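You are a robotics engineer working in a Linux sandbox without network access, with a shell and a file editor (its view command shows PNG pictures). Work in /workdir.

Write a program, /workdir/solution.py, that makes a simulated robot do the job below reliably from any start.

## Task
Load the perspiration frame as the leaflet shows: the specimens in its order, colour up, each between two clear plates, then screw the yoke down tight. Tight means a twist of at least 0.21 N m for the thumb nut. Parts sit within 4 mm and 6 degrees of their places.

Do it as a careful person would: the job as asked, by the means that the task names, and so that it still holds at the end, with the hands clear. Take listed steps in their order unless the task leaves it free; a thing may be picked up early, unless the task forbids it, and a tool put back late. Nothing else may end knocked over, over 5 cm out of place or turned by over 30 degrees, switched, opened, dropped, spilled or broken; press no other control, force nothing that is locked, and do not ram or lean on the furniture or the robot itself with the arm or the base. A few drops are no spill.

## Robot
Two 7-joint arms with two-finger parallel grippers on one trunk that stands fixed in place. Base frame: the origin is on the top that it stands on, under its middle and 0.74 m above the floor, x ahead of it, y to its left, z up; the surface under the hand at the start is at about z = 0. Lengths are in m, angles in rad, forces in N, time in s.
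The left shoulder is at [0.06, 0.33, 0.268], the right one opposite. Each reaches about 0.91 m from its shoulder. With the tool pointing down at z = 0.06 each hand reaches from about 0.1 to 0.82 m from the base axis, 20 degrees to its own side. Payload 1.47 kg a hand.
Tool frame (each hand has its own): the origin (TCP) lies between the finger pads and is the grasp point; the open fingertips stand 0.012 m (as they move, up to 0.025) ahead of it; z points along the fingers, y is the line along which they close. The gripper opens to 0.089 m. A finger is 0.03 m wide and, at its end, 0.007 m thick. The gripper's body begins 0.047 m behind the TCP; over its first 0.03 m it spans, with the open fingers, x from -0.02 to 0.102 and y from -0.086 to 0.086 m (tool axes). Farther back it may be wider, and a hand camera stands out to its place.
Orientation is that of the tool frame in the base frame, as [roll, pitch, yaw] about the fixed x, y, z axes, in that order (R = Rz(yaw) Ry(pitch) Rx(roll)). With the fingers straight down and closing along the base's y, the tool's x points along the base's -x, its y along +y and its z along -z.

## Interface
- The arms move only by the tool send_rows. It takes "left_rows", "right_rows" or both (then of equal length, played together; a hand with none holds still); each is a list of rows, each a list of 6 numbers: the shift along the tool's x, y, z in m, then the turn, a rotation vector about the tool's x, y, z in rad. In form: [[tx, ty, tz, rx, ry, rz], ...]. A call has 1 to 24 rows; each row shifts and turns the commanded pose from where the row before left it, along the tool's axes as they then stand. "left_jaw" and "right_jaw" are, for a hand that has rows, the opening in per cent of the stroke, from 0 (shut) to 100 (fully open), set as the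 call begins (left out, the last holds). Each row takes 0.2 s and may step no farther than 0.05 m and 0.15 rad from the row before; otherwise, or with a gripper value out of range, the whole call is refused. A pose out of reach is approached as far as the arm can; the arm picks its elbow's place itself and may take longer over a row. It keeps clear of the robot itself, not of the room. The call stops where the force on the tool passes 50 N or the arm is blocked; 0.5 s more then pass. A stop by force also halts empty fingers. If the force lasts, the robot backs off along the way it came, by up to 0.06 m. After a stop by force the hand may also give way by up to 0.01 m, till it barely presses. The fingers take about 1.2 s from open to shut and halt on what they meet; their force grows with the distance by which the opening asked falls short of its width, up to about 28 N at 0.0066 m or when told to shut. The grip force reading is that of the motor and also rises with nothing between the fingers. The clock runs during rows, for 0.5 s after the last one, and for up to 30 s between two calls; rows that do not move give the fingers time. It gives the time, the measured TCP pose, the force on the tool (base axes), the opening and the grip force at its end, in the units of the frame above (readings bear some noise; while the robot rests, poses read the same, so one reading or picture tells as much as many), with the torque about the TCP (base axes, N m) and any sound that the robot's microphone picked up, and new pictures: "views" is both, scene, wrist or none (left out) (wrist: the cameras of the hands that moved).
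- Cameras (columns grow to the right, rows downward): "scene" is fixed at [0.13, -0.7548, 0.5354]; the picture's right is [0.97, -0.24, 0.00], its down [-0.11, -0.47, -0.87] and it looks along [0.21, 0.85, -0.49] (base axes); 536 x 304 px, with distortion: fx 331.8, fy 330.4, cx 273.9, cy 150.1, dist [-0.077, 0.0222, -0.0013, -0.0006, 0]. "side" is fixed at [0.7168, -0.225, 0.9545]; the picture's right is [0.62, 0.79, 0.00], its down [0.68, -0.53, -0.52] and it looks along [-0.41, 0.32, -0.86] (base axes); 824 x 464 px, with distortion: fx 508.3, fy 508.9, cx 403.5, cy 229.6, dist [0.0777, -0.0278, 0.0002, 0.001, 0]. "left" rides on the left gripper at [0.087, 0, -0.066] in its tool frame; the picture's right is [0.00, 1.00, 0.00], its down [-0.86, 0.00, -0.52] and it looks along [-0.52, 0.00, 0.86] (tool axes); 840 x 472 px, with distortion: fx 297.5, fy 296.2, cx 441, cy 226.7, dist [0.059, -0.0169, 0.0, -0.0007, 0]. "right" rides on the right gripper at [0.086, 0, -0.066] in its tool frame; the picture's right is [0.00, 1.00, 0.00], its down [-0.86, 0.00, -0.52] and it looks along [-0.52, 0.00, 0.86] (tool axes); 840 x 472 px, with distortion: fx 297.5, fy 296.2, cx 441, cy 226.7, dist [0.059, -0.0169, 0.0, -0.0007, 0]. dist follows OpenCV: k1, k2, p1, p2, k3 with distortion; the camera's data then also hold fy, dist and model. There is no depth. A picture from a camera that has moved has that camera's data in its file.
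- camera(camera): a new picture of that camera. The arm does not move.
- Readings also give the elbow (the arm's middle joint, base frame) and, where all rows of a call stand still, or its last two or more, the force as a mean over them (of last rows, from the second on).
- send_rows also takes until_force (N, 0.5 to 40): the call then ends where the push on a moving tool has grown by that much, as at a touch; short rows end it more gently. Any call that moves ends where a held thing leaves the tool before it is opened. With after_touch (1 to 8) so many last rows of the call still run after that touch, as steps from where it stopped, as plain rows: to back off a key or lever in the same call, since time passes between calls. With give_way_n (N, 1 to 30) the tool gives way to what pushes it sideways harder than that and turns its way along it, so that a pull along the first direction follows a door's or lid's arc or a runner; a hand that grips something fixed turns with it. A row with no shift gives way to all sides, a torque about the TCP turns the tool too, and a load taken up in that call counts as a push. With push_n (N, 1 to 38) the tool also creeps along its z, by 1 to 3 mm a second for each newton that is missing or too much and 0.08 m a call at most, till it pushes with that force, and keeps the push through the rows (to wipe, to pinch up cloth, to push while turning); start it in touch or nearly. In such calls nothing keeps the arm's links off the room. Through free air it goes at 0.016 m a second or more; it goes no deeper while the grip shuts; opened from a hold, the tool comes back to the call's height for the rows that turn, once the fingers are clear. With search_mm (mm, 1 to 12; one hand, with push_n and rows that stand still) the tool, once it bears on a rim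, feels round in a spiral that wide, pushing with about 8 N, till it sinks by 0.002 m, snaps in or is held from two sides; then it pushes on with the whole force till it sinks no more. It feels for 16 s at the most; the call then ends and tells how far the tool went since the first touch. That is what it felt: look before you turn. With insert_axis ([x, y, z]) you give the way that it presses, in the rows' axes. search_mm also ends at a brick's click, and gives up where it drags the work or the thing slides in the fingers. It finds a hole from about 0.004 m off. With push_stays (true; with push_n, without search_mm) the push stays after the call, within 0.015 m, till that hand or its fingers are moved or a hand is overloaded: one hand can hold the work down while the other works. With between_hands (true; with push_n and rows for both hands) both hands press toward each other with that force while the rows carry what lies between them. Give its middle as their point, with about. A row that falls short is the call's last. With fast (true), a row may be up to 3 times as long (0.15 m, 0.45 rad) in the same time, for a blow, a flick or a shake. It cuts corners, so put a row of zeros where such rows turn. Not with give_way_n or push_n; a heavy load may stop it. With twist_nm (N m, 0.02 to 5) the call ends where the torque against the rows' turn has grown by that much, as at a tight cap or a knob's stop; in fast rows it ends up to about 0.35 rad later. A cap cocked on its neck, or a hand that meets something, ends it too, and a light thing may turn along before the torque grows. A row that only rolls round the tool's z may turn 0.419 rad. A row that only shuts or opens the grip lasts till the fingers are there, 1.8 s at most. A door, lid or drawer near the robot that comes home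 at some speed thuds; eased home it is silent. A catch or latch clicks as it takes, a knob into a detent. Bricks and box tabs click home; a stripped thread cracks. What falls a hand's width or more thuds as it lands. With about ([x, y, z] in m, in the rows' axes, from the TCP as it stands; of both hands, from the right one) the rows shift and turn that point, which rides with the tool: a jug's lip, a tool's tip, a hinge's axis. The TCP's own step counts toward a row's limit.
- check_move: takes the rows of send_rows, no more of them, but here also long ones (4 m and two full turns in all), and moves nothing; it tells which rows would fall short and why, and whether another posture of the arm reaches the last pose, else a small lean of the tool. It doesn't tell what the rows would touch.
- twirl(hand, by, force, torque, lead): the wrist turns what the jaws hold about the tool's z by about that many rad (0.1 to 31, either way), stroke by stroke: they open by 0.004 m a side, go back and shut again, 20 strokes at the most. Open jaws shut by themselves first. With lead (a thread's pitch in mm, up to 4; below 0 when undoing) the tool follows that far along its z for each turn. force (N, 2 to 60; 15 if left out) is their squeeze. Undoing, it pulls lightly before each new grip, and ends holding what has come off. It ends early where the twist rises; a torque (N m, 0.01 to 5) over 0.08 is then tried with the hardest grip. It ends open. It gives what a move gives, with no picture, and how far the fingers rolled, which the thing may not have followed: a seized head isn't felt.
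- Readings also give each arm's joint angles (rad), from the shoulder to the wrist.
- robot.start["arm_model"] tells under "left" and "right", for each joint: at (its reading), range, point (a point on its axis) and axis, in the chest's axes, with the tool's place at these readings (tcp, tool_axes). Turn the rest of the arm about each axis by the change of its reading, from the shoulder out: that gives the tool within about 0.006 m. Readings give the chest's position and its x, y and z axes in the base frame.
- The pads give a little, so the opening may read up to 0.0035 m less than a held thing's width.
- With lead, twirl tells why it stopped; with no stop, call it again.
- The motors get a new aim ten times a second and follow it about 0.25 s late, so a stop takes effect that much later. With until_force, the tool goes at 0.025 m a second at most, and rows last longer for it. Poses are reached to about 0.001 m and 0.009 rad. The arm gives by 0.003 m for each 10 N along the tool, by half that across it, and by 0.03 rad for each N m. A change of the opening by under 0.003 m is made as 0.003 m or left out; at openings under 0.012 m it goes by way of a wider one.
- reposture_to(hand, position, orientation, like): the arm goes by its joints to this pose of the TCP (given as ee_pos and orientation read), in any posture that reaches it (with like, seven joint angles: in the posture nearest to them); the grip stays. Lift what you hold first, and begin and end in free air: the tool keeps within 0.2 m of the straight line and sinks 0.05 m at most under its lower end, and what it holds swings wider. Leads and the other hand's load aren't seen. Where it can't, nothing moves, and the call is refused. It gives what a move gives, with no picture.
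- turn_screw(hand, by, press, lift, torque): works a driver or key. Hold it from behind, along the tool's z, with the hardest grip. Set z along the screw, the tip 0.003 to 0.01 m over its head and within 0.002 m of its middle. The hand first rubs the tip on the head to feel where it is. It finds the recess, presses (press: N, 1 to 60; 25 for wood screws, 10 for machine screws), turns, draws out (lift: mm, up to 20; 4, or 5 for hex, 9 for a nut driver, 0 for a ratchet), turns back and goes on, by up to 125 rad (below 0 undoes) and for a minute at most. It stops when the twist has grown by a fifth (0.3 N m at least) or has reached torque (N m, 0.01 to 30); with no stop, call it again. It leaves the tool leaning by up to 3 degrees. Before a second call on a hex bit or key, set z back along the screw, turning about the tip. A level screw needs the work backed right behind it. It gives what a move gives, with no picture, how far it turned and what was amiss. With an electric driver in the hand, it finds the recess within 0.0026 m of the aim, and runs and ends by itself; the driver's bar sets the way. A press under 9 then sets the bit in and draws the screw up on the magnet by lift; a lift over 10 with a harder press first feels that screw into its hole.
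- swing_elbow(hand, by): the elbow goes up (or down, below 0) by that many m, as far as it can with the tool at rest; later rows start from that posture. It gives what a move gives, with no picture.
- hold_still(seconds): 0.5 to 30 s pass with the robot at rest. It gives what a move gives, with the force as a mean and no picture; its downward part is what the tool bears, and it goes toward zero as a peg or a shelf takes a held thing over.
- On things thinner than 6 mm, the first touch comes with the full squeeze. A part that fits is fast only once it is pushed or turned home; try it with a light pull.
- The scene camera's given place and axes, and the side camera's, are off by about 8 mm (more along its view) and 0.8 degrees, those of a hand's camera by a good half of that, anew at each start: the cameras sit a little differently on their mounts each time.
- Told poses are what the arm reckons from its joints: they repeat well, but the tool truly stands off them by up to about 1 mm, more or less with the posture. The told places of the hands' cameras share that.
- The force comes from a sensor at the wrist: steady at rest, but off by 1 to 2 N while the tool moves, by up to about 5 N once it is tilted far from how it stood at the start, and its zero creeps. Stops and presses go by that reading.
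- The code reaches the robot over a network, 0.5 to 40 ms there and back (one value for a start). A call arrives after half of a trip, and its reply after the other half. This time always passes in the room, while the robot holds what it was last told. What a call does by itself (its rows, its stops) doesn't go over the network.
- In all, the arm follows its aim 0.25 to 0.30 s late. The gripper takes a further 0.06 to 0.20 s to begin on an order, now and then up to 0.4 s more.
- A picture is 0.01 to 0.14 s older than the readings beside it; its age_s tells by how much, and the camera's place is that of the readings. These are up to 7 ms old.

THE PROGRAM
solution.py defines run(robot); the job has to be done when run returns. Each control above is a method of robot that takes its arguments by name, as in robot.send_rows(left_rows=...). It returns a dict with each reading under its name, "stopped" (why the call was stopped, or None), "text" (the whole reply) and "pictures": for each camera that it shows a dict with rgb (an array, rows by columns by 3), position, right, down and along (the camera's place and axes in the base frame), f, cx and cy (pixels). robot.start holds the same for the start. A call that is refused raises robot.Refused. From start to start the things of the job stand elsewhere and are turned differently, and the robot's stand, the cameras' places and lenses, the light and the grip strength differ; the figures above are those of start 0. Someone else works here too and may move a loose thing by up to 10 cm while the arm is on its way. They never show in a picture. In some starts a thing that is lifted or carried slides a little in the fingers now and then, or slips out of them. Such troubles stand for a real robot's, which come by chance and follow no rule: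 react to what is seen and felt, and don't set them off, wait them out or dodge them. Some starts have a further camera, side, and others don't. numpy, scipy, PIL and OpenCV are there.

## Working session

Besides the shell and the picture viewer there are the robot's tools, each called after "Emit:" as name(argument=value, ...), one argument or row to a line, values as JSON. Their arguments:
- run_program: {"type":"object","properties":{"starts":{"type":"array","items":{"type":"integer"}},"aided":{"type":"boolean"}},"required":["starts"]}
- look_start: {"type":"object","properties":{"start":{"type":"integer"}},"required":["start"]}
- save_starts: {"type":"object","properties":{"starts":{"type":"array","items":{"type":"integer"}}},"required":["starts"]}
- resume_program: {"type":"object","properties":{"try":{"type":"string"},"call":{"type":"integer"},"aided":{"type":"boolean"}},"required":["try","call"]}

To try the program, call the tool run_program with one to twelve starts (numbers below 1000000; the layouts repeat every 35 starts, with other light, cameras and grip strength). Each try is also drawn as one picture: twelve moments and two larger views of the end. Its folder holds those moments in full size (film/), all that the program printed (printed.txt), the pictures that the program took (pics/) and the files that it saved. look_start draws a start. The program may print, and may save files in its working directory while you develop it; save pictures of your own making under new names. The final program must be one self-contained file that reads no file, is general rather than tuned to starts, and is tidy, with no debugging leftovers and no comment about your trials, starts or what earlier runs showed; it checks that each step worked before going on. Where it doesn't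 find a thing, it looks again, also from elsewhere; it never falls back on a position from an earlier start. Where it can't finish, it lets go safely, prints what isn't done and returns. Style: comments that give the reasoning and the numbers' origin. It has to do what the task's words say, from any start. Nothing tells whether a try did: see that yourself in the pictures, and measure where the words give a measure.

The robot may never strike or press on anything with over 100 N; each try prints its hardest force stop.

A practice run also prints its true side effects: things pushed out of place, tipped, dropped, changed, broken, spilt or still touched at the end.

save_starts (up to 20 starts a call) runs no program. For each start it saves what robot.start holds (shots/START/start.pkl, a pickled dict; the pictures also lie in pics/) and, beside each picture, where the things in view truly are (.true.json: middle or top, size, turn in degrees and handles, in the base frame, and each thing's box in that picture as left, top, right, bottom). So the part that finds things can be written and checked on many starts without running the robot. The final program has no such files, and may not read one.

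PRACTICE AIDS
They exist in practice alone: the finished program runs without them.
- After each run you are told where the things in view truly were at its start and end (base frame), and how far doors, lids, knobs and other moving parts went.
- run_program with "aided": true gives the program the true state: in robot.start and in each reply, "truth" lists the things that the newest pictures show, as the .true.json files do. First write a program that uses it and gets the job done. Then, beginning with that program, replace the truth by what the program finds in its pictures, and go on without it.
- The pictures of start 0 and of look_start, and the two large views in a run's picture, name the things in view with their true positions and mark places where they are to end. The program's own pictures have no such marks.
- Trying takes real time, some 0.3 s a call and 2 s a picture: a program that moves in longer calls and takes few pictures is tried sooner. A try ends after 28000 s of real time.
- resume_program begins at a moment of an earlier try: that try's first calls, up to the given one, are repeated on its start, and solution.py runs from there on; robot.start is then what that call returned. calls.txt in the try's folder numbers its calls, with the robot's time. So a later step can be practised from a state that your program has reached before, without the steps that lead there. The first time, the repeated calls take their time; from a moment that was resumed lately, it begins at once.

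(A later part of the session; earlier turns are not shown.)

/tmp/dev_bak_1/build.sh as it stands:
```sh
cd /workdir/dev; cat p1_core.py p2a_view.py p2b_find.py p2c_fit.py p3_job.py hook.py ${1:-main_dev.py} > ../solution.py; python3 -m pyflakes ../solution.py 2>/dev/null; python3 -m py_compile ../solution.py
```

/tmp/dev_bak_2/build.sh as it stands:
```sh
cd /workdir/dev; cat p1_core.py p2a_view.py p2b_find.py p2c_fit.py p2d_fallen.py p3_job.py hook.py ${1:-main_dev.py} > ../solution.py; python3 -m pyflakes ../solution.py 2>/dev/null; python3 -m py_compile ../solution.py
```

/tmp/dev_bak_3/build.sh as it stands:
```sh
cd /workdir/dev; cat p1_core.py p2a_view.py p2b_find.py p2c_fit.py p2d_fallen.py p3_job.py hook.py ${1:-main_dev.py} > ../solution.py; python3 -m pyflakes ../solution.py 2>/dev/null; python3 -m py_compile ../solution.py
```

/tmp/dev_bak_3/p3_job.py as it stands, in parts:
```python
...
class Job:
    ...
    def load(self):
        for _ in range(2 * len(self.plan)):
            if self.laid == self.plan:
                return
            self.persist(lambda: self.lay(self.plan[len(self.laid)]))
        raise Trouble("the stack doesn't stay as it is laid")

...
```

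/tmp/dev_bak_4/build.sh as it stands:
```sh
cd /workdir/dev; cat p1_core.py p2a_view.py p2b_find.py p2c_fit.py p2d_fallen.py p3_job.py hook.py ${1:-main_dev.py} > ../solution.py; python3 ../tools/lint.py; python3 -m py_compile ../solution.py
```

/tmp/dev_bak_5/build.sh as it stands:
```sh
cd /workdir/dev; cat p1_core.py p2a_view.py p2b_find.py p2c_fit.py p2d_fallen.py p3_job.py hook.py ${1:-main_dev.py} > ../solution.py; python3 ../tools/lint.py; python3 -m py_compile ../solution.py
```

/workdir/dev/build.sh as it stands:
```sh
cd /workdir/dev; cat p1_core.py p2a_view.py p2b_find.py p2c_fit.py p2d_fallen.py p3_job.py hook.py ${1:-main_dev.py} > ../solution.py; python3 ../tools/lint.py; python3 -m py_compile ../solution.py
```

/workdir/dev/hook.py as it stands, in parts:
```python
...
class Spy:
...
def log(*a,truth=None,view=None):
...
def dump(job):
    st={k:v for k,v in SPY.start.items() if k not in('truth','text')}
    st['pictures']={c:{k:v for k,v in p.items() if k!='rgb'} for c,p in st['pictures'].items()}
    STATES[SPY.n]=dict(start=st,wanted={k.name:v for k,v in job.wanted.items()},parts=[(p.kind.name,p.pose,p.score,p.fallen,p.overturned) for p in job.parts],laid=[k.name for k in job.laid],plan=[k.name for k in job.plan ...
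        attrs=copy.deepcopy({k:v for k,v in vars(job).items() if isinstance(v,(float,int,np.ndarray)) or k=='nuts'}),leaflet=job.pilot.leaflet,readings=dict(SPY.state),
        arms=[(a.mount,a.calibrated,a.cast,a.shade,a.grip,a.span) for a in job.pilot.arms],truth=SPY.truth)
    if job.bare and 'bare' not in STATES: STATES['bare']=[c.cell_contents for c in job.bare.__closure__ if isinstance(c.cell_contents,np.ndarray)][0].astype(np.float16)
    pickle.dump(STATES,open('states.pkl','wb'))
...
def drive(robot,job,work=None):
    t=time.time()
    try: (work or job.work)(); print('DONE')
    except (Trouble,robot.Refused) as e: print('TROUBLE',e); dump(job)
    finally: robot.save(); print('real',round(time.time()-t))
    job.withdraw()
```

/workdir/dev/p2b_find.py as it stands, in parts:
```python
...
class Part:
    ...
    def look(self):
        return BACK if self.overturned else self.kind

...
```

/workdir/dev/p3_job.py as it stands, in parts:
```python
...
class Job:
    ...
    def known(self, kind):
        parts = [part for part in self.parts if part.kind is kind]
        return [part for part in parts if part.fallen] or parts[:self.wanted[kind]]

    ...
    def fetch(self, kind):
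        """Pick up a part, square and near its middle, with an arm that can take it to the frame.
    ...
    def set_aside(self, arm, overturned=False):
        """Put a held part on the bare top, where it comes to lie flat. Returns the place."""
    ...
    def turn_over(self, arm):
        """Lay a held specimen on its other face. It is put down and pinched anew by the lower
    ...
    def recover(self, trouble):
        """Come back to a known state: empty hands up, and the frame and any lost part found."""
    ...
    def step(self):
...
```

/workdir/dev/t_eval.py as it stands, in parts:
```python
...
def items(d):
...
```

```bash
cd /workdir; cat dev/p2b_find.py dev/p2d_fallen.py
```

```text
def has_hue(colours, angle, strength, spread=12):
    tone = hue(colours) * np.exp(-1j * np.radians(angle))
    return (np.abs(np.angle(tone)) < np.radians(spread)) & (np.abs(tone) > strength)


def is_cream(view, colours):
    """The backing of a specimen: a faint tint, which steel lacks, and twice the top's light."""
    return ((np.abs(hue(colours) - 0.08 * np.exp(1j * np.radians(BACK.hue))) < 0.055)
            & (colours.mean(-1) > view.arm.shade + 0.3))


def salience(colours):
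    """Every part is brighter than the grey top, or more colourful, or both."""
    return colours.mean(-1) + 1.5 * np.abs(hue(colours))


# ----------------------------------------------------------------------------------------------
# Finding the parts
# ----------------------------------------------------------------------------------------------
@dataclass(eq=False)
class Part:
    kind: Kind
    pose: np.ndarray
    score: float = 0.0
    fallen: bool = False        # then it may lie at any height, and tilted
    overturned: bool = False    # a specimen with its colour down

    @property
    def look(self):
        return BACK if self.overturned else self.kind

    @property
    def place(self):
        return self.pose[:3, 3]

    @property
    def box(self):
        top = BOSS_TOP if self.kind is PRESSURE_PLATE else self.kind.thickness
        return apply(self.pose, corners(self.kind.length + 0.004, self.kind.width + 0.004,
                                        0, top + 0.002))

    def covers(self, points, margin=0.0):
        within = np.abs(apply(inverse(self.pose), points))[..., :2]
        return (within < np.array([self.kind.length, self.kind.width]) / 2 + margin).all(-1)


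CELL = 0.0025      # of a plan view: about two pixels, seen from the height of the survey


def outline_scores(field, free, sizes):
    """For each size of rectangle and each cell of a plan view: how much of the outline shows
    as an edge that rises inward, at the best of the turns tried, and that turn."""
    side = len(field)
    middle = ((side - 1) / 2, (side - 1) / 2)
    field = cv2.GaussianBlur(field, (0, 0), 0.7)
    free = cv2.erode(free.astype(np.float32), np.ones((3, 3)))
    best = {size: (np.zeros_like(field), np.zeros_like(field)) for size in sizes}
    for degrees in np.arange(0, 90, 3.75):
        spin = cv2.getRotationMatrix2D(middle, degrees, 1)
        turned, counts = (cv2.warpAffine(a, spin, (side, side)) for a in (field, free))
        slopes = [cv2.Sobel(turned, -1, 1 - axis, axis, scale=0.25) * (counts > 0.99)
                  for axis in (0, 1)]
        # The top's mottling has slopes of up to 0.03; a plate's edge on a sheen has 0.12.
        edges = {(axis, sign): cv2.dilate(
            np.clip((sign * slopes[axis] - 0.7 * np.abs(slopes[1 - axis]) - 0.03) / 0.08, 0, 1),
            np.ones((1, 3) if axis == 0 else (3, 1))) for axis in (0, 1) for sign in (1, -1)}
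        for size, upright in itertools.product(sizes, (0, 1)):
            cells = np.divide(size[::-1] if upright else size, CELL)
            sides = []
            for (axis, sign), edge in edges.items():
                run = int(cells[1 - axis] / 2 - 1) * 2 + 1
                share = cv2.blur(edge, (1, run) if axis == 0 else (run, 1))
                sides.append(np.roll(share, sign * round(cells[axis] / 2), 1 - axis))
            score = (np.minimum.reduce(sides) + sum(sides) / 4) / 2
            score = cv2.warpAffine(score, spin, (side, side),
                                   flags=cv2.WARP_INVERSE_MAP | cv2.INTER_LINEAR)
            better = score > best[size][0]
            best[size][0][better] = score[better]
            best[size][1][better] = np.radians(degrees + 90 * upright)
    return best


def peaks(score, least):
    """Row and column of a map's local maxima, the highest first."""
    smooth = cv2.GaussianBlur(score, (0, 0), 1.0)
    rows, columns = np.nonzero((smooth == cv2.dilate(smooth, np.ones((9, 9)))) & (score > least))
    return sorted(zip(rows, columns), key=lambda cell: -score[cell])


def at_level(view, point, z):
    """The point at height z that is seen in the same direction."""
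    eye = view.camera[:3, 3]
    return eye + (point - eye) * (z - eye[2]) / (point[2] - eye[2])


def looks_like(view, kind, pose):
    """Whether the colours on a part's face are those of its kind."""
    xs, ys = np.linspace(-0.42, 0.42, 21) * kind.length, np.linspace(-0.35, 0.35, 9) * kind.width
    colours, free = view.patch(pose, xs, ys, kind.thickness)
    if free.mean() < 0.7:
        return False
    level = colours.mean(-1)
    grey = (np.abs(hue(colours)) < 0.1)[free].mean()
    if kind is FRAME:       # the ends stay bare when it is loaded
        return (np.abs(hue(colours[:, [0, -1]])) < 0.12).mean() > 0.7
    if kind is BACK:
        return is_cream(view, colours)[free].mean() > 0.6
    if kind in (PLATE, PRESSURE_PLATE):
        spots = [view.patch(pose, x + np.linspace(-0.004, 0.004, 3), np.linspace(-0.004, 0.004, 3),
                            BOSS_TOP - 0.004)[0] for x in (-BOSS_X, BOSS_X)]
        bosses = all(np.median(spot) < np.percentile(level[free], 75) - 0.3
                     and np.median(np.abs(hue(spot))) < 0.1 for spot in spots)
        if kind is PRESSURE_PLATE:
            return bosses and grey > 0.7
        # Where a lamp is mirrored in it, a clear plate is white.
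        teal = has_hue(colours, kind.hue, 0.06, 20) & (np.abs(hue(colours)) < 0.35)
        return not bosses and teal[free].mean() > max(0.1, 0.8 - grey)
    return has_hue(colours, kind.hue, 0.25)[free].mean() > 0.6


def on_the_top(view, part):
    """Grey all round tells a part of this job from things on the floor or the next bench."""
    xs, ys = (np.linspace(-1, 1, 15) * (size / 2 + 0.02)
              for size in (part.kind.length, part.kind.width))
    colours, free = view.patch(part.pose, xs, ys)
    free[1:-1, 1:-1] = False
    return (part.place[0] > 0.02 and free.any()
            and np.percentile(np.abs(hue(colours[free])), 35) < 0.08)


def find_nuts(view, colours, free, points):
    """Brass patches of a nut's size. Seen aslant its side shows too, which about doubles it."""
    brass = has_hue(colours, NUT.hue, 0.3, 14) & free
    brass = cv2.morphologyEx(brass.astype(np.uint8), cv2.MORPH_CLOSE, np.ones((5, 5)))
    for contour in cv2.findContours(brass, cv2.RETR_EXTERNAL, cv2.CHAIN_APPROX_NONE)[0]:
        (column, row), sides, _ = cv2.minAreaRect(contour)
        narrow, long = (np.sort(sides) + 1) * CELL
        whole = cv2.dilate(cv2.drawContours(brass * 0, [contour], 0, 1, -1), np.ones((3, 3))) > 0
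        if 0.023 < narrow < 0.04 and long < 0.058 and free[whole].all():
            x, y, _ = at_level(view, points[round(row), round(column)], NUT.thickness * 0.6)
            yield Part(NUT, flat_pose(x, y, 0, 0), narrow / long)


def find_parts(view, kinds, middle, reach):
    """The parts of these kinds that a view shows within reach of a place, the surest first."""
    steps = np.arange(-round(reach / CELL), round(reach / CELL) + 1) * CELL
    plane = flat_pose(middle[0], middle[1], FRAME.thickness, 0)
    colours, free = view.patch(plane, steps, steps)
    points = apply(plane, np.stack([*np.meshgrid(steps, steps), np.zeros(free.shape)], -1))
    found = list(find_nuts(view, colours, free, points)) if NUT in kinds else []
    boxes = [kind for kind in kinds if kind is not NUT]
    scores = outline_scores(salience(colours), free, {(k.length, k.width) for k in boxes})
    for kind in boxes:
        score, turn = scores[kind.length, kind.width]
        for cell in peaks(score, 0.55):
            x, y, _ = at_level(view, points[cell], kind.rest + kind.thickness)
            pose = flat_pose(x, y, kind.rest, turn[cell])
            if looks_like(view, kind, pose):
                found.append(Part(kind, pose, float(score[cell])))
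    return distinct([part for part in found if on_the_top(view, part)])


def distinct(parts):
    """The parts, the surest first, less those that lie where a surer one does."""
    kept = []
    for part in sorted(parts, key=lambda p: -p.score):
        if not any(other.covers(part.place, 0.004) or part.covers(other.place) for other in kept):
            kept.append(part)
    return kept


# ----------------------------------------------------------------------------------------------
# The leaflet
# ----------------------------------------------------------------------------------------------
def top_colour(views):
    """The colour of the bare top, which fills most of the room between the arms."""
    patches = [view.patch(np.eye(4), np.arange(0.1, 0.5, 0.005), np.arange(-0.35, 0.35, 0.005))
               for view in views]
    return np.median(np.vstack([colours[free] for colours, free in patches]), axis=0)


def bare_room(views):
    """A function that tells how far the top is bare all round a place, by most of the views."""
    cell, steps = 0.005, np.arange(-170, 171) * 0.005
    layers = []
    for view in views:
        colours, free = view.patch(flat_pose(0.4, 0, 0, 0), steps, steps)
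        odd = (np.abs(hue(colours)) > 0.1) | (np.abs(colours.mean(-1) - view.arm.shade) > 0.38)
        layers.append(np.ma.array(odd, mask=~free))
    bare = np.ma.stack(layers).mean(0).filled(1) < 0.6
    room = cell * cv2.distanceTransform(bare.astype(np.uint8), cv2.DIST_L2, 5)

    def at(place):
        column, row = np.rint((place[:2] - (0.4, 0)) / cell + 170).astype(int).clip(0, 340)
        return room[row, column]
    return at


def find_leaflet(views):
    """Its foot edge is the one line on the top that is as long as the leaflet is wide, with
    paper behind it and bare top before it and past both ends. Only what lies on the top
    looks alike from all views, so their median is searched. Returns its pose, or None."""
    cell, middle = 0.005, (0.4, 0.0)
    steps = np.arange(-170, 171) * cell
    layers = []
    for view in views:
        colours, free = view.patch(flat_pose(*middle, 0, 0), steps, steps)
        light = colours.mean(-1) - top_colour([v for v in views if v.arm is view.arm]).mean()
        layers.append(np.ma.array(np.clip(light / 0.5, 0, 1), mask=~free))
    paper = np.ma.median(np.ma.stack(layers), axis=0).filled(0.5).astype(np.float32)
    half, best = round(LEAFLET_WIDTH / 2 / cell), (0.3, None)
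    for degrees in np.arange(-120, 121, 2):
        spin = cv2.getRotationMatrix2D((170, 170), degrees, 1)
        turned = cv2.warpAffine(paper, spin, paper.shape, borderValue=0.5)
        strip, spot = cv2.blur(turned, (3, 2 * half - 5)), cv2.blur(turned, (3, 5))
        inside, ends = np.roll(strip, -2, 1), []
        for sign in (1, -1):
            ends.append(np.roll(spot, (sign * (half - 4), -2), (0, 1))
                        - np.roll(spot, (sign * (half + 4), -2), (0, 1)))
        edge = inside - np.roll(strip, 2, 1)
        score = np.minimum.reduce([edge, *ends]) * 0.3 + edge * 0.5 + sum(ends) * 0.1
        row, column = np.unravel_index(score.argmax(), score.shape)
        if score[row, column] > best[0] and min(e[row, column] for e in ends) > 0.2:
            turn = flat_pose(*middle, 0, np.radians(degrees))
            best = score[row, column], turn @ make_pose((steps[column], steps[row], 0))
    return best[1]


def leaflet_face(leaflet):
    """The printed face: x to the reader's right, y up the page."""
    upright = make_pose(matrix=[[0, 0, -1], [-1, 0, 0], [0, 1, 0]])
    return leaflet @ nudge((0, 0, 0, 0, LEAFLET_LEAN, 0)) @ upright


def hide_leaflet(view, leaflet):
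    """Its drawings of parts are not to be taken for parts."""
    x, y = np.meshgrid(np.linspace(-0.5, 0.5, 13) * LEAFLET_WIDTH, np.linspace(0.01, 0.31, 9))
    grid = apply(leaflet_face(leaflet), np.stack([x, y, 0 * x], -1))
    for row, column in np.ndindex(8, 12):
        corners = grid[row:row + 2, column:column + 2].reshape(4, 3)
        if apply(inverse(view.camera), corners)[:, 2].min() > 0.02:
            view.hide(corners)


def read_order(views, leaflet):
    """The specimens in the leaflet's order, or None if the views leave doubt. Its steps stand
    in rows of five cells of 81 x 88 mm. Steps 3, 5, 7 and 9 each show a new specimen in full
    colour over the faded stack."""
    strength = np.zeros((4, len(SPECIMENS)))
    for number, step in enumerate((3, 5, 7, 9)):
        row, column = divmod(step - 1, 5)
        xs = 0.081 * (column - 2) + np.arange(-0.032, 0.032, 0.001)
        ys = 0.235 - 0.088 * row + np.arange(-0.022, 0.022, 0.001)
        patches = [view.patch(leaflet_face(leaflet), xs, ys) for view in views]
        whole = [colours for colours, free in patches if free.mean() > 0.97]
        if not whole:
            return None
        for colours in whole:
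            paper = colours[colours.mean(-1) > np.percentile(colours.mean(-1), 75)].mean(0)
            for k, kind in enumerate(SPECIMENS):
                strength[number, k] += has_hue(colours - paper, kind.hue, 0.32, 22).mean() / len(whole)
    log('  read', strength.round(3).tolist())  #DBG
    fit = lambda order: strength[range(4), order].min()
    best, second = sorted(itertools.permutations(range(4)), key=fit, reverse=True)[:2]
    if fit(best) < 0.02 or fit(best) < 3 * fit(second):
        return None
    return [SPECIMENS[k] for k in best]


# ----------------------------------------------------------------------------------------------
# Finding a part that has fallen, and may lie tilted on anything
# ----------------------------------------------------------------------------------------------
FOUND = 1.2


class Clues:
    """What a view says for and against poses of a part, as maps that are quick to read."""

    def __init__(self, view, kind, others):
        self.view, self.kind = view, kind
        colours = view.log - view.arm.cast
        strength = np.abs(hue(colours))
        if kind is PLATE:           # against it speaks only the bare top; the rest may shine through
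            bare = (strength < 0.08) & (colours.mean(-1) < view.arm.shade + 0.35)
            face = np.where(has_hue(colours, kind.hue, 0.08, 20) & (strength < 0.5), 1, -0.1 - bare)
        elif kind is PRESSURE_PLATE:
            face = np.where(strength < 0.1, (colours.mean(-1) - view.arm.shade) / 0.5 - 0.4, -1)
        elif kind is BACK:
            face = np.where(is_cream(view, colours), 1, -1)
        else:
            face = np.where(has_hue(colours, kind.hue, 0.25), 1, -1)
        ceiling = np.ones(face.shape, np.float32)
        for box in others:          # their colours are accounted for
            cv2.fillConvexPoly(ceiling, view.hull(box), 0.1)
        self.face = face.clip(-1, ceiling).astype(np.float32) * view.free
        self.dark = np.clip((view.arm.shade - colours.mean(-1)) / 0.2, -1, 1) * (strength < 0.1)
        slopes = np.stack([cv2.Sobel(view.log, -1, 1 - axis, axis, scale=0.25) for axis in (0, 1)])
        turned = [np.linalg.norm(np.tensordot((-np.sin(a), np.cos(a)), slopes, 1), axis=-1) / 3 ** 0.5
                  for a in np.arange(8) * np.pi / 8]
        free = cv2.erode(view.free, np.ones((3, 3)))
        self.sharp = [np.clip((turned[k] - 0.7 * turned[k - 4] - 0.03) / 0.08, 0, 1) * free
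                      for k in range(8)]
        self.edges = None
        along = np.linspace(-0.4, 0.4, 6) * (0.4 if kind is NUT else 1)     # four short tangents
        outline = [(side, k) for side in (-0.5, 0.5) for k in along]
        outline += [(k, side) for side, k in outline]
        inside = list(itertools.product(along, (-0.3, 0.3)))
        self.points = np.c_[np.array(outline + inside) * (kind.length, kind.width),
                            np.full(36, kind.thickness)]
        if kind is PRESSURE_PLATE:
            self.points = np.vstack([self.points, [(x, 0, BOSS_TOP) for x in (BOSS_X, -BOSS_X)]])

    def blur(self, radius):
        wide = np.ones((2 * (radius // 2) + 1,) * 2)
        self.edges = np.stack([cv2.GaussianBlur(cv2.dilate(edge, wide), (0, 0), radius / 2)
                               for edge in self.sharp])

    def score(self, places, turns):
        """Up to 1 for an outline that lies on edges of its own direction, and as much for a
        face that covers the part's colour and no other."""
        pixels = self.view.project(self.points @ turns.transpose(0, 2, 1) + places[:, None])
        column, row = np.rint(pixels).astype(int).clip(0, np.subtract(self.face.shape, 1)[::-1]).T
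        runs = pixels[:, 5:24:6] - pixels[:, 0:24:6]
        direction = np.rint(np.arctan2(runs[..., 1], runs[..., 0]) * 8 / np.pi).astype(int) % 8
        sides = self.edges[direction.T.repeat(6, 0), row[:24], column[:24]].reshape(4, 6, -1).mean(1)
        sight = self.view.camera[:3, 3] - places
        facing = (turns[:, :, 2] * sight).sum(1) / np.linalg.norm(sight, axis=1)
        face = self.face[row[24:36], column[24:36]].mean(0)
        if self.kind is PRESSURE_PLATE:
            face = (face + self.dark[row[36:], column[36:]].mean(0)) / 2
        return (0.75 * sides.mean(0) + 0.25 * sides.min(0) + face) * facing.clip(0.01) ** 0.5


def locate(views, kind, place, others, ground, hints):
    """The part within 0.15 m of a place that the views agree on best. Random poses that keep
    above the ground are scored on blurred edges, and the best of them climb on ever sharper
    ones. The hints are likely poses, which are weighed in any case."""
    if not views:
        return Part(kind, make_pose(place))
    clues = [Clues(view, kind, others) for view in views]
    dice = np.random.default_rng(0)
    underside = np.array(list(itertools.product(*np.outer((kind.length, kind.width),
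                                                          (-0.5, 0, 0.5)), [0])))

    def height(places, turns):
        points = underside @ turns.transpose(0, 2, 1) + places[:, None]
        return (points[..., 2] - ground(points)).min(1)

    def score(places, turns):
        return sum(clue.score(places, turns) for clue in clues) / len(clues)

    count = 50000
    tilts = dice.normal(size=(count, 3)) * dice.choice((0.03, 0.2, 0.5), (count, 1)) * (1, 1, 0)
    yaws = dice.uniform(0, np.pi, (count, 1)) * (0, 0, 1)
    turns = (Rotation.from_rotvec(tilts) * Rotation.from_rotvec(yaws)).as_matrix()
    places = np.c_[place[:2] + dice.uniform(-0.15, 0.15, (count, 2)), np.zeros(count)]
    places[:, 2] = 0.07 * dice.random(count) ** 3 - height(places, turns)
    for radius, keep, step in ((9, 240, 0.006), (5, 120, 0.003), (3, 60, 0.002), (1, 40, 0.001)):
        for clue in clues:
            clue.blur(radius)
        best = np.argsort(-score(places, turns))[:keep]
        places, turns = places[best], turns[best]
        for _ in range(10):
            moves = dice.normal(size=(keep, 24, 6)) * step * dice.random((keep, 24, 1))
            moves[:, 0] = 0
            spins = Rotation.from_rotvec(moves[..., 3:].reshape(-1, 3) * (45, 25, 20))
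            turns = turns.repeat(24, 0) @ spins.as_matrix()
            places = (places[:, None] + moves[..., :3]).reshape(-1, 3)
            places[:, 2] += np.maximum(0, -0.002 - height(places, turns))
            best = score(places, turns).reshape(keep, 24).argmax(1) + 24 * np.arange(keep)
            places, turns = places[best], turns[best]
    poses = list(hints)
    for k in np.argsort(-score(places, turns)):
        if all(np.linalg.norm(places[k] - p[:3, 3]) + 0.05 * np.linalg.norm(turns[k, :, 2] - p[:3, 2])
               > 0.004 for p in poses):
            poses.append(make_pose(places[k], turns[k]))
    found = []
    for pose in poses[:len(hints) + 8]:
        pose, support = polish(views, kind, pose, (.002, .002, .002, .05, .03, .03 * (kind is not NUT)))
        single = pose[None, :3, 3], pose[None, :3, :3]
        log('    cand', round(support, 2), round(score(*single)[0], 2), six(pose)[:3], np.degrees(np.arcsin(pose[2, :2])))  #DBG
        if height(*single) > -0.003:
            found.append(Part(kind, pose, support + score(*single)[0], fallen=True))
    return max(found, key=lambda part: part.score, default=Part(kind, make_pose(place)))
```

```bash
cd /workdir; cat dev/hook.py dev/main_dev.py dev/resume.py dev/r9.py; cat tools/lg.sh tools/sumr.py; cat dev/t_v.py
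```

```text
# ---- development logging
import pickle, time, builtins
def say(*a):
    with open('log.txt','a') as f: builtins.print(*a,file=f)
class Spy:
    def __init__(s, robot):
        s.r=robot; s.start=robot.start; s.Refused=robot.Refused; s.log=[]; s.tag=''; s.n=0; s.troubles=0; s.inject=None; s.trace=open('trace.txt','w'); s.count={}; s.truth=robot.start.get('truth'); s.state={}
        s.note(robot.start)
        global SPY; SPY=s
    def note(s,rep):
        if rep.get('truth'): s.truth=rep['truth']
        s.state.update({k:v for k,v in rep.items() if k not in('pictures','arm_model','text','truth')})
        for cam,p in rep.get('pictures',{}).items():
            k=s.count[cam]=s.count.get(cam,-1)+1
            s.log.append(dict({a:b for a,b in p.items() if a!='rgb'},cam=cam,k=k,n=s.n,tag=s.tag,state=dict(s.state),truth=rep.get('truth')))
    def __getattr__(s,name):
        def f(**k):
            s.n+=1
            if name=='camera':
                import sys; f=sys._getframe(2); s.tag=f.f_code.co_name
            rep=s.inject(s,name,k) if s.inject else None
            try:
                if rep is None: rep=getattr(s.r,name)(**k)
            except s.Refused as e: s.n-=1; say('  [%d] NOTE REFUSED'%s.n,name,e,np.round(k.get('like',[]),2)); raise
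            s.note(rep)
            h=k.get('hand') or ('left' if 'left_rows' in k else 'right' if 'right_rows' in k else None)
            if h and name!='check_move': builtins.print(s.n,name[:4],h[0],len(k.get(h+'_rows',[])),{a:b for a,b in k.items() if 'rows' not in a and a not in('hand','position','orientation','like')},'t%.1f'%rep['t'],(1000*np.array(rep[h+'_ee_pos'])).round(1),np.array(rep[h+'_ft_force']),'gap %.1f'%(1000*rep[h+'_finger_gap']),np.array(rep[h+'_joint angles']),(rep['stopped'] or '')[:40],file=s.trace,flush=True)
            if rep['stopped'] and 'as much as was asked' not in rep['stopped']: say('  [%d] %s stopped: %s'%(s.n,name,rep['stopped'].split(';')[0]))
            elif rep['stopped'] and VERBOSE: h='left' if 'left_rows' in k else 'right'; say('  [%d] touch z=%.1f'%(s.n,1000*rep[h+'_ee_pos'][2]),rep[h+'_ft_force'],rep[h+'_torque'],rep['stopped'][:22])
            if name=='reposture_to' and np.abs(np.subtract(k['like'],rep[k['hand']+'_joint angles'])).max()>0.05: say('  [%d] reposture'%s.n,k['hand'],np.round(k['like'],2),rep[k['hand']+'_joint angles'])
            if name=='check_move' and 'short' in rep['text']: say('  [%d] check:'%s.n,rep['text'].split('(row')[-1][:75])
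            for l in rep['text'].split('\n'):
                if any(w in l.split(':')[0] for w in('sound','hear','micro')): say('  [%d]'%s.n,l)
            return rep
        return f
    def save(s): pickle.dump(s.log,open('log.pkl','wb'))

np.set_printoptions(precision=2,suppress=True,linewidth=200)
SPY=None; VERBOSE=False
NM={'frame':'frame base','clear plate':'acrylic plate','pressure plate':'pressure plate','yoke':'yoke bar','thumb nut':'thumb nut'}
def six(p): return np.r_[p[:3,3]*1000,np.degrees(rotation_vector(p[:3,:3]))].round(1)
def log(*a,truth=None,view=None):
    x=[]
    if truth and SPY and SPY.truth:
        k,p=truth; c=[t for t in SPY.truth if t['name']==NM.get(k.name,'webbing specimen')]
        if c:
            t=min(c,key=lambda t:np.linalg.norm(np.array(t['centre'])-p[:3,3])); d=apply(inverse(p),t['centre'])*1000
            x=['| true',d[:2].round(1),'foot %.1f'%(t['foot_top_z'][0]*1000-p[2,3]*1000),'yaw %.1f'%np.degrees(wrap(2*(np.radians(t['yaw'])-heading(p)))/2),'tilt',t['tilt']]
    say('[%d]'%(SPY.n if SPY else 0),*a,*x)

STATES={}
def dump(job):
    st={k:v for k,v in SPY.start.items() if k not in('truth','text')}
    st['pictures']={c:{k:v for k,v in p.items() if k!='rgb'} for c,p in st['pictures'].items()}
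    STATES[SPY.n]=dict(start=st,wanted={k.name:v for k,v in job.wanted.items()},parts=[(p.kind.name,p.pose,p.score,p.fallen,p.overturned) for p in job.parts],laid=[k.name for k in job.laid],plan=[k.name for k in job.plan],loads=[a.load and a.load.name for a in job.pilot.arms],
        attrs=copy.deepcopy({k:v for k,v in vars(job).items() if isinstance(v,(float,int,np.ndarray)) or k=='nuts'}),leaflet=job.pilot.leaflet,readings=dict(SPY.state),
        arms=[(a.mount,a.calibrated,a.cast,a.shade,a.grip,a.span) for a in job.pilot.arms],truth=SPY.truth)
    if job.bare and 'bare' not in STATES: STATES['bare']=[c.cell_contents for c in job.bare.__closure__ if isinstance(c.cell_contents,np.ndarray)][0].astype(np.float16)
    pickle.dump(STATES,open('states.pkl','wb'))
def restore(robot,S):
    K={k.name:k for k in KIT}; now=dict(robot.start); spy=Spy(robot); spy.start=S['start']; job=Job(spy)
    job.pilot.arms[0].readings.update(S['readings']); job.pilot.arms[0].readings.update(now)
    spy.state.update(S['readings'])
    job.wanted={K[k]:v for k,v in S['wanted'].items()}; job.parts=[Part(K[k],*r) for k,*r in S['parts']]
    job.laid=[K[k] for k in S['laid']]; job.plan=[K[k] for k in S['plan']]
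    room=S['bare'].astype(float)
    job.bare=lambda p: room[tuple(np.rint((p[:2]-(0.4,0))/.005+170).astype(int).clip(0,340)[::-1])]
    for a,l in zip(job.pilot.arms,S['loads']): a.load=K.get(l); a.target=a.pose
    vars(job).update(S['attrs']); job.pilot.set_room(S['leaflet'])
    for a,r in zip(job.pilot.arms,S['arms']): a.mount,a.calibrated,a.cast,a.shade,a.grip,a.span=r
    return spy,job
def drive(robot,job,work=None):
    t=time.time()
    try: (work or job.work)(); print('DONE')
    except (Trouble,robot.Refused) as e: print('TROUBLE',e); dump(job)
    finally: robot.save(); print('real',round(time.time()-t))
    job.withdraw()

def run(robot):
    robot=Spy(robot); drive(robot,Job(robot))
# usage: resume.py run_dir call main_file  -> builds solution.py with the state embedded
import sys,pickle,base64,zlib,subprocess
d,n,main=sys.argv[1],int(sys.argv[2]),sys.argv[3]
S=pickle.load(open(d+'/states.pkl','rb')); print(list(S)); S=dict(S[n],bare=S['bare'],truth=None)
open('/workdir/dev/_resume.py','w').write("\nimport base64,zlib\nSAVED=pickle.loads(zlib.decompress(base64.b64decode(%r)))\n"%base64.b64encode(zlib.compress(pickle.dumps(S)))+open('/workdir/dev/'+main).read())
subprocess.run(['sh','/workdir/dev/build.sh','_resume.py'])

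def run(robot):
    spy,job=restore(robot,SAVED)
    def work():
        job.find_fallen(SPECIMENS[0],np.array([.3266,.0766,.29]))
        job.lay()
    drive(spy,job,work)
#!/bin/sh
# lg.sh run from to
awk -v a=${2:-0} -v b=${3:-99999} '{s=$0; sub(/^ *\[/,"",s); n=s+0; if (n>=a && n<=b) print}' /workdir/runs/$1/log.txt | grep -v -E "cand|    z " | sed 's/np.float64//g' | cut -c1-${W:-175}
import sys,glob,re
for pat in sys.argv[1:]:
  for d in sorted(glob.glob('/workdir/runs/'+pat+'_start*')):
    L=(open(d+'/log.txt').read()+open(d+'/printed.txt').read()).split('\n'); print('==',d.split('/')[-1],sum('LAY' in l for l in L),'lays',L[-2][:120])
    last=''
    for l in L:
        if 'LAY' in l: last=l
        hit=re.search(r'DROP|TROUBLE|Error|failed|stopped: (?!the twist)|sound|survey.*\(|search|RECOVER|NOTE|IK',l)
        m=re.search(r'\]\s+(size|aim|frame|on stud) (?:[a-z ]*?)(\d\.\d+)',l)
        if m and float(m[2])<0.6: hit=True
        m=re.search(r'aim \S+ \[(.*?)\]',l)
        if m and max(abs(float(x)) for x in m[1].split())>2.5: hit=True
        m=re.search(r'laid \| true \[(.*?)\] foot (\S+) yaw (\S+)',l)
        if m and (max(abs(float(x)) for x in m[1].split())>2 or abs(float(m[2]))>1.6 or abs(float(m[3]))>2): hit=True
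        m=re.search(r'lowered \[(.*?)\]',l)
        if m and abs(float(m[1].split()[2]))>3: hit=True
        if hit:
            if last: print('   ',last); last=''
            print('   ',l[:170])
import sys; sys.path.insert(0,'/workdir/dev')
from t_show import *
# usage: t_v.py out run:call run:call ...
ims=[]; R={}
for a in sys.argv[2:]:
    r,n=a.split(':'); d='/workdir/runs/'+r
    if d not in R: R[d]=load_run(d)
    v=R[d][int(n)]; im=cv2.imread(v.file); cv2.putText(im,a,(5,20),0,.6,(0,255,255),2); ims.append(im)
while len(ims)%2: ims.append(ims[0]*0)
cv2.imwrite('/workdir/view/'+sys.argv[1]+'.png',np.vstack([np.hstack(ims[i:i+2]) for i in range(0,len(ims),2)]))
```

```bash
cd /workdir; ls runs | tail -30; python3 - <<'E'
import pickle
for d in ['031_start4','031_start15','031_start10']:
    S=pickle.load(open('runs/'+d+'/states.pkl','rb')); print(d,[(k,len(v['laid'])) for k,v in S.items() if k!='bare'])
E
cat dev/p2c_fit.py | head -170
```

```text
024_start1
024_start2
024_start3
024_start5
024_start6
024_start7
025_start1
025_start4
025_start6
026_start10
026_start15
026_start20
026_start21
026_start22
026_start24
026_start26
026_start4
027_start21
028_start15
029_start4
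030_start4
031_start10
031_start15
031_start21
031_start26
031_start28
031_start29
031_start32
031_start4
032_start15
031_start4 [(29, 0), (84, 1), (110, 1), (147, 1), (161, 1), (221, 2), (265, 3), (297, 4), (340, 5), (355, 5), (384, 5), (413, 5), (484, 6), (526, 7), (557, 8), (611, 9), (649, 10), (681, 11), (699, 11), (709, 11), (754, 11), (784, 11), (899, 11)]
031_start15 [(23, 0), (183, 1), (206, 1), (218, 1), (267, 1)]
031_start10 [(25, 0), (81, 1), (122, 1), (138, 1), (191, 2), (200, 2), (212, 2), (235, 2), (247, 2), (316, 1), (337, 1), (357, 1), (380, 1), (392, 1), (412, 1), (432, 1), (442, 1), (454, 1), (474, 1), (494, 1), (514, 1), (534, 1), (554, 1), (574, 1), (594, 1), (603, 1), (615, 1), (635, 1), (656, 1), (676, 1), (689, 1), (701, 1), (722, 1), (744, 1), (756, 1), (776, 1), (796, 1), (817, 1), (838, 1), (859, 1), (879, 1), (899, 1), (919, 1), (954, 2), (999, 3), (1027, 4), (1061, 4), (1073, 4), (1083, 4), (1124, 4), (1250, 4)]


# ----------------------------------------------------------------------------------------------
# Measuring a part to a fraction of a millimetre
# ----------------------------------------------------------------------------------------------
def circle(x, z, radius, count):
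    angles = np.arange(count) * 2 * np.pi / count
    ring = np.c_[np.cos(angles), np.sin(angles), 0 * angles]
    return (x, 0, z) + radius * ring, ring


def wireframe(kind, eye):
    """Points on the edges of a part that show from eye (given in the part's axes), and the
    level direction square to the edge at each. The chamfer shows as part of a side. A side
    that faces the eye ends at its foot, which the eye can't make out on a clear plate."""
    if kind is NUT:
        foot, outward = circle(0, NUT_HUB, kind.width / 2, 40)
        top = circle(0, kind.thickness - 0.0002, kind.width / 2 - kind.chamfer, 40)[0]
        facing = ((eye - foot) * outward).sum(1, keepdims=True) > 0
        pieces = [(np.where(facing, foot, top), outward),
                  circle(0, kind.thickness, NUT_BORE / 2, 32)]
        return tuple(np.vstack(a) for a in zip(*pieces))
    pieces = []
    for axis, sign in itertools.product((0, 1), (1, -1)):
        out, run = np.roll((kind.length / 2, kind.width / 2), -axis)
        outward, along = sign * np.eye(3)[axis], np.eye(3)[1 - axis]
        count = 44 if kind is FRAME else 24         # of a loaded frame only the corners may show
        line = out * outward + np.linspace(-1, 1, count)[:, None] * (run - 0.002) * along
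        top = line + (0, 0, kind.thickness) - kind.chamfer * outward
        foot = line + (0, 0, kind.chamfer)
        sight = eye - out * outward
        spread = sight @ outward / (sight @ sight) * kind.thickness    # the side's width in rad
        if spread <= 0 or kind is PLATE:
            edges = [top]
        else:       # under four pixels apart, the two edges blur into one
            edges = [top, foot] if spread > 0.013 else [(top + foot) / 2]
        pieces += [(edge, np.tile(outward, (len(edge), 1))) for edge in edges]
    if kind is YOKE:
        pieces += [circle(x, kind.thickness, YOKE_BORE / 2, 16) for x in (STUD_X, -STUD_X)]
    return tuple(np.vstack(a) for a in zip(*pieces))


class Edges:
    """How sharply the colour changes across a part's outline, for each point of the outline
    and each offset from it in half pixels."""

    def __init__(self, view, kind, pose, spans):
        eye = apply(inverse(pose), view.camera[:3, 3])
        points, outward = wireframe(kind, eye)
        pixels = view.project(apply(pose, points))
        along = view.project(apply(pose, points + 1e-4 * np.cross(outward, (0, 0, 1)))) - pixels
        along /= np.linalg.norm(along, axis=1, keepdims=True) + 1e-9
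        across = along[:, ::-1] * (1, -1)        # outward, for a part seen from above
        # Pixels across the edge for each m or rad that the part moves by.
        rates = np.stack([((view.project(apply(pose @ nudge(step), points)) - pixels) * across)
                          .sum(1) / 1e-4 for step in 1e-4 * np.eye(6)], 1)
        self.reach = int(2 * min(70, (np.abs(rates) @ spans).max()) + 24)
        offsets = np.arange(-self.reach - 2, self.reach + 3) / 2
        lines = pixels[:, None] + offsets[:, None] * across[:, None]
        reads = [view.read(lines + k * along[:, None]) for k in (-1.5, 0, 1.5)]
        colours = np.mean([np.exp(c) for c, _ in reads], axis=0)
        free = reads[1][1][:, 4:] & reads[1][1][:, :-4]
        fall = colours[:, :-4] - colours[:, 4:]
        self.slope = np.linalg.norm(fall, axis=-1) * free
        if kind in SPECIMENS:       # mostly where its colour ends: steel may glint beside it
            self.slope = 1.5 * np.abs(hue(fall)) * free + 0.2 * self.slope
        elif kind is PLATE:         # a side that shows is darker than the face
            self.slope *= (fall.sum(-1) > 0) | (((eye - points) * outward).sum(1) < 0)[:, None]
        # Grain makes steps of up to 4 % of the brightness; a plate's edge makes 10 to 30 %.
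        step = np.maximum(self.slope / np.linalg.norm(colours[:, 2:-2], axis=-1) - 0.04, 0)
        ridge = self.slope >= cv2.dilate(self.slope, np.ones((1, 5)))
        self.ridges = (ridge * step / (step + 0.06)).astype(np.float32)
        if kind in SPECIMENS:       # its stitches make edges too, but with webbing beyond them
            webbing = has_hue(np.log(colours[:, 2:-2]), kind.hue, 0.2, 20).astype(np.float32)
            self.ridges *= np.roll(cv2.blur(webbing, (13, 1)), -12, 1) < 0.4
        self.shown = free[:, self.reach]
        self.points, self.outward, self.pixels = points, outward, pixels
        self.across, self.rates = across, rates

    def best_change(self, spans, blur):
        """The change of pose, from a grid, that brings the most points onto edges. Returns
        the grid's steps as well."""
        steps = blur / np.percentile(np.abs(self.rates), 90, axis=0).clip(1)
        axes = [np.arange(-n, n + 1) * step for step, n in zip(steps, np.rint(spans / steps))]
        changes = np.stack(np.meshgrid(*axes), -1).reshape(-1, 6).astype(np.float32)
        spread = np.max([np.roll(self.ridges, k, 1) * (1 - (k / (2 * blur + 1)) ** 2)
                         for k in range(-2 * blur, 2 * blur + 1)], axis=0)
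        spread[:, [0, -1]] = 0
        score = np.zeros(len(changes))
        for profile, rate in zip(spread, self.rates):
            score += profile.take(np.rint(2 * changes @ rate).astype(int) + self.reach, mode="clip")
        score -= 2 * ((changes / np.maximum(spans, steps)) ** 2).sum(1)     # ties go to the nearer
        return changes[score.argmax()], steps

    def offsets(self, within=2.5):
        """The offset in pixels of the clearest edge close to each point, and its weight."""
        near = np.arange(-int(2 * within), int(2 * within) + 1)
        weighed = self.ridges[:, self.reach + near] * (1 - (near / (2 * within + 1)) ** 2)
        rows, at = np.arange(len(weighed)), self.reach + near[weighed.argmax(1)]
        before, top, after = (self.slope[rows, at + k] for k in (-1, 0, 1))
        between_cells = 0.5 * (before - after) / np.minimum(before - 2 * top + after, -1e-6)
        return (at - self.reach + between_cells.clip(-1, 1)) / 2, weighed.max(1) * self.shown


def polish(views, kind, pose, play):
    """Draw a part's outline onto the edges next to it, by least squares within the play. Returns
    the pose and the share of the outline that bears it out."""
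    moved, play = np.zeros(6), np.array(play, float)
    for tolerance in (4.0, 2.5, 1.5, 1.0, 0.8):
        edges = [Edges(view, kind, pose, np.zeros(6)) for view in views]
        offsets, weights = np.hstack([e.offsets(tolerance + 1.5) for e in edges])
        weights = weights / (1 + (offsets / tolerance) ** 2) ** 2
        rates = np.vstack([e.rates for e in edges]) * play
        normal = rates.T * weights @ rates + np.eye(6)
        change = np.linalg.solve(normal, rates.T @ (weights * offsets) - moved)
        pose, moved = pose @ nudge(change * play), moved + change
    # Both the length and the width have to be borne out, by eight points each at the least.
    hits = (np.abs(offsets) < 1.2) & (weights > 0.12)
    groups = np.vstack([e.shown[:, None] & (np.abs(e.outward[:, :2]) > 0.7) for e in edges]).T
    return pose, min(hits[group].sum() / max(8, group.sum()) for group in groups)


def measure(view, kind, pose, spans, play=(0,) * 6):
    """Fit a part's outline to a view. The pose may be off by spans (shifts and turns in the
    part's axes), which a grid is searched for, and by the smaller play."""
    spans, play = np.array(spans, float), np.maximum(spans, play)
    for blur in (3, 1):
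        change, steps = Edges(view, kind, pose, spans).best_change(spans, blur)
        pose, spans = pose @ nudge(change), np.minimum(spans, 1.5 * steps)
    return polish([view], kind, pose, play)


def fit_mount(arm, views, poses):
    """The camera's place on the tool with which the frame's outline, as fitted in each view
    by itself, comes out at one level place in all of them. Returns the two places, and what
    is left of the misfit in pixels."""
    marks = []
    for view, pose in zip(views, poses):
        edges = Edges(view, FRAME, pose, np.zeros(6))
        offsets, weights = edges.offsets()
        good = (weights > 0.3) & (np.abs(offsets) < 1.2)
        seen = edges.pixels + offsets[:, None] * edges.across
        # A fit may have the frame either way round.
        turn = flat_pose(0, 0, 0, np.pi * np.rint((heading(pose) - heading(poses[0])) / np.pi))
        marks.append((view, apply(turn, edges.points[good]), seen[good], edges.across[good]))

    def misfit(unknown):
        frame, mount = flat_pose(*unknown[6:8], 0, unknown[8]), arm.mount @ nudge(unknown[:6])
        errors = [((view.project(apply(frame, points), view.tool @ mount) - seen) * across).sum(1)
                  for view, points, seen, across in marks]
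        # The mount is off by some 4 mm and 0.4 degrees. The two dozen points of a side share
        # the arm's own error of half a pixel, so against that each is worth only 2.5 pixels.
        return np.concatenate(errors + [2.5 * unknown[:6] / np.repeat((0.004, 0.007), 3)])

    guess = np.r_[np.zeros(6), poses[0][:2, 3], heading(poses[0])]
    result = least_squares(misfit, guess, x_scale=0.001)
    return (arm.mount @ nudge(result.x[:6]), flat_pose(*result.x[6:8], 0, result.x[8]),
            np.percentile(np.abs(result.fun), 80))
```

```bash
cd /workdir; cat > dev/m_turn.py <<'E'

def run(robot):
    robot=Spy(robot); job=Job(robot)
    def work():
        job.step()
        kind=job.plan[1]
        for n in range(3):
            try:
                arm=job.fetch(kind); log('NOTE fetched'); dump(job)
                job.turn_over(arm); log('NOTE turned',[(p.kind.name,p.overturned,round(p.score,2)) for p in job.known(kind)]); dump(job)
                arm=job.fetch(kind); log('NOTE fetched again',view=job.look(arm))
                job.set_aside(arm); return
            except Trouble as e:
                log('NOTE',e); job.recover(e)
    drive(robot,job,work)
E
sh dev/build.sh m_turn.py
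```

```text
(no output)
```

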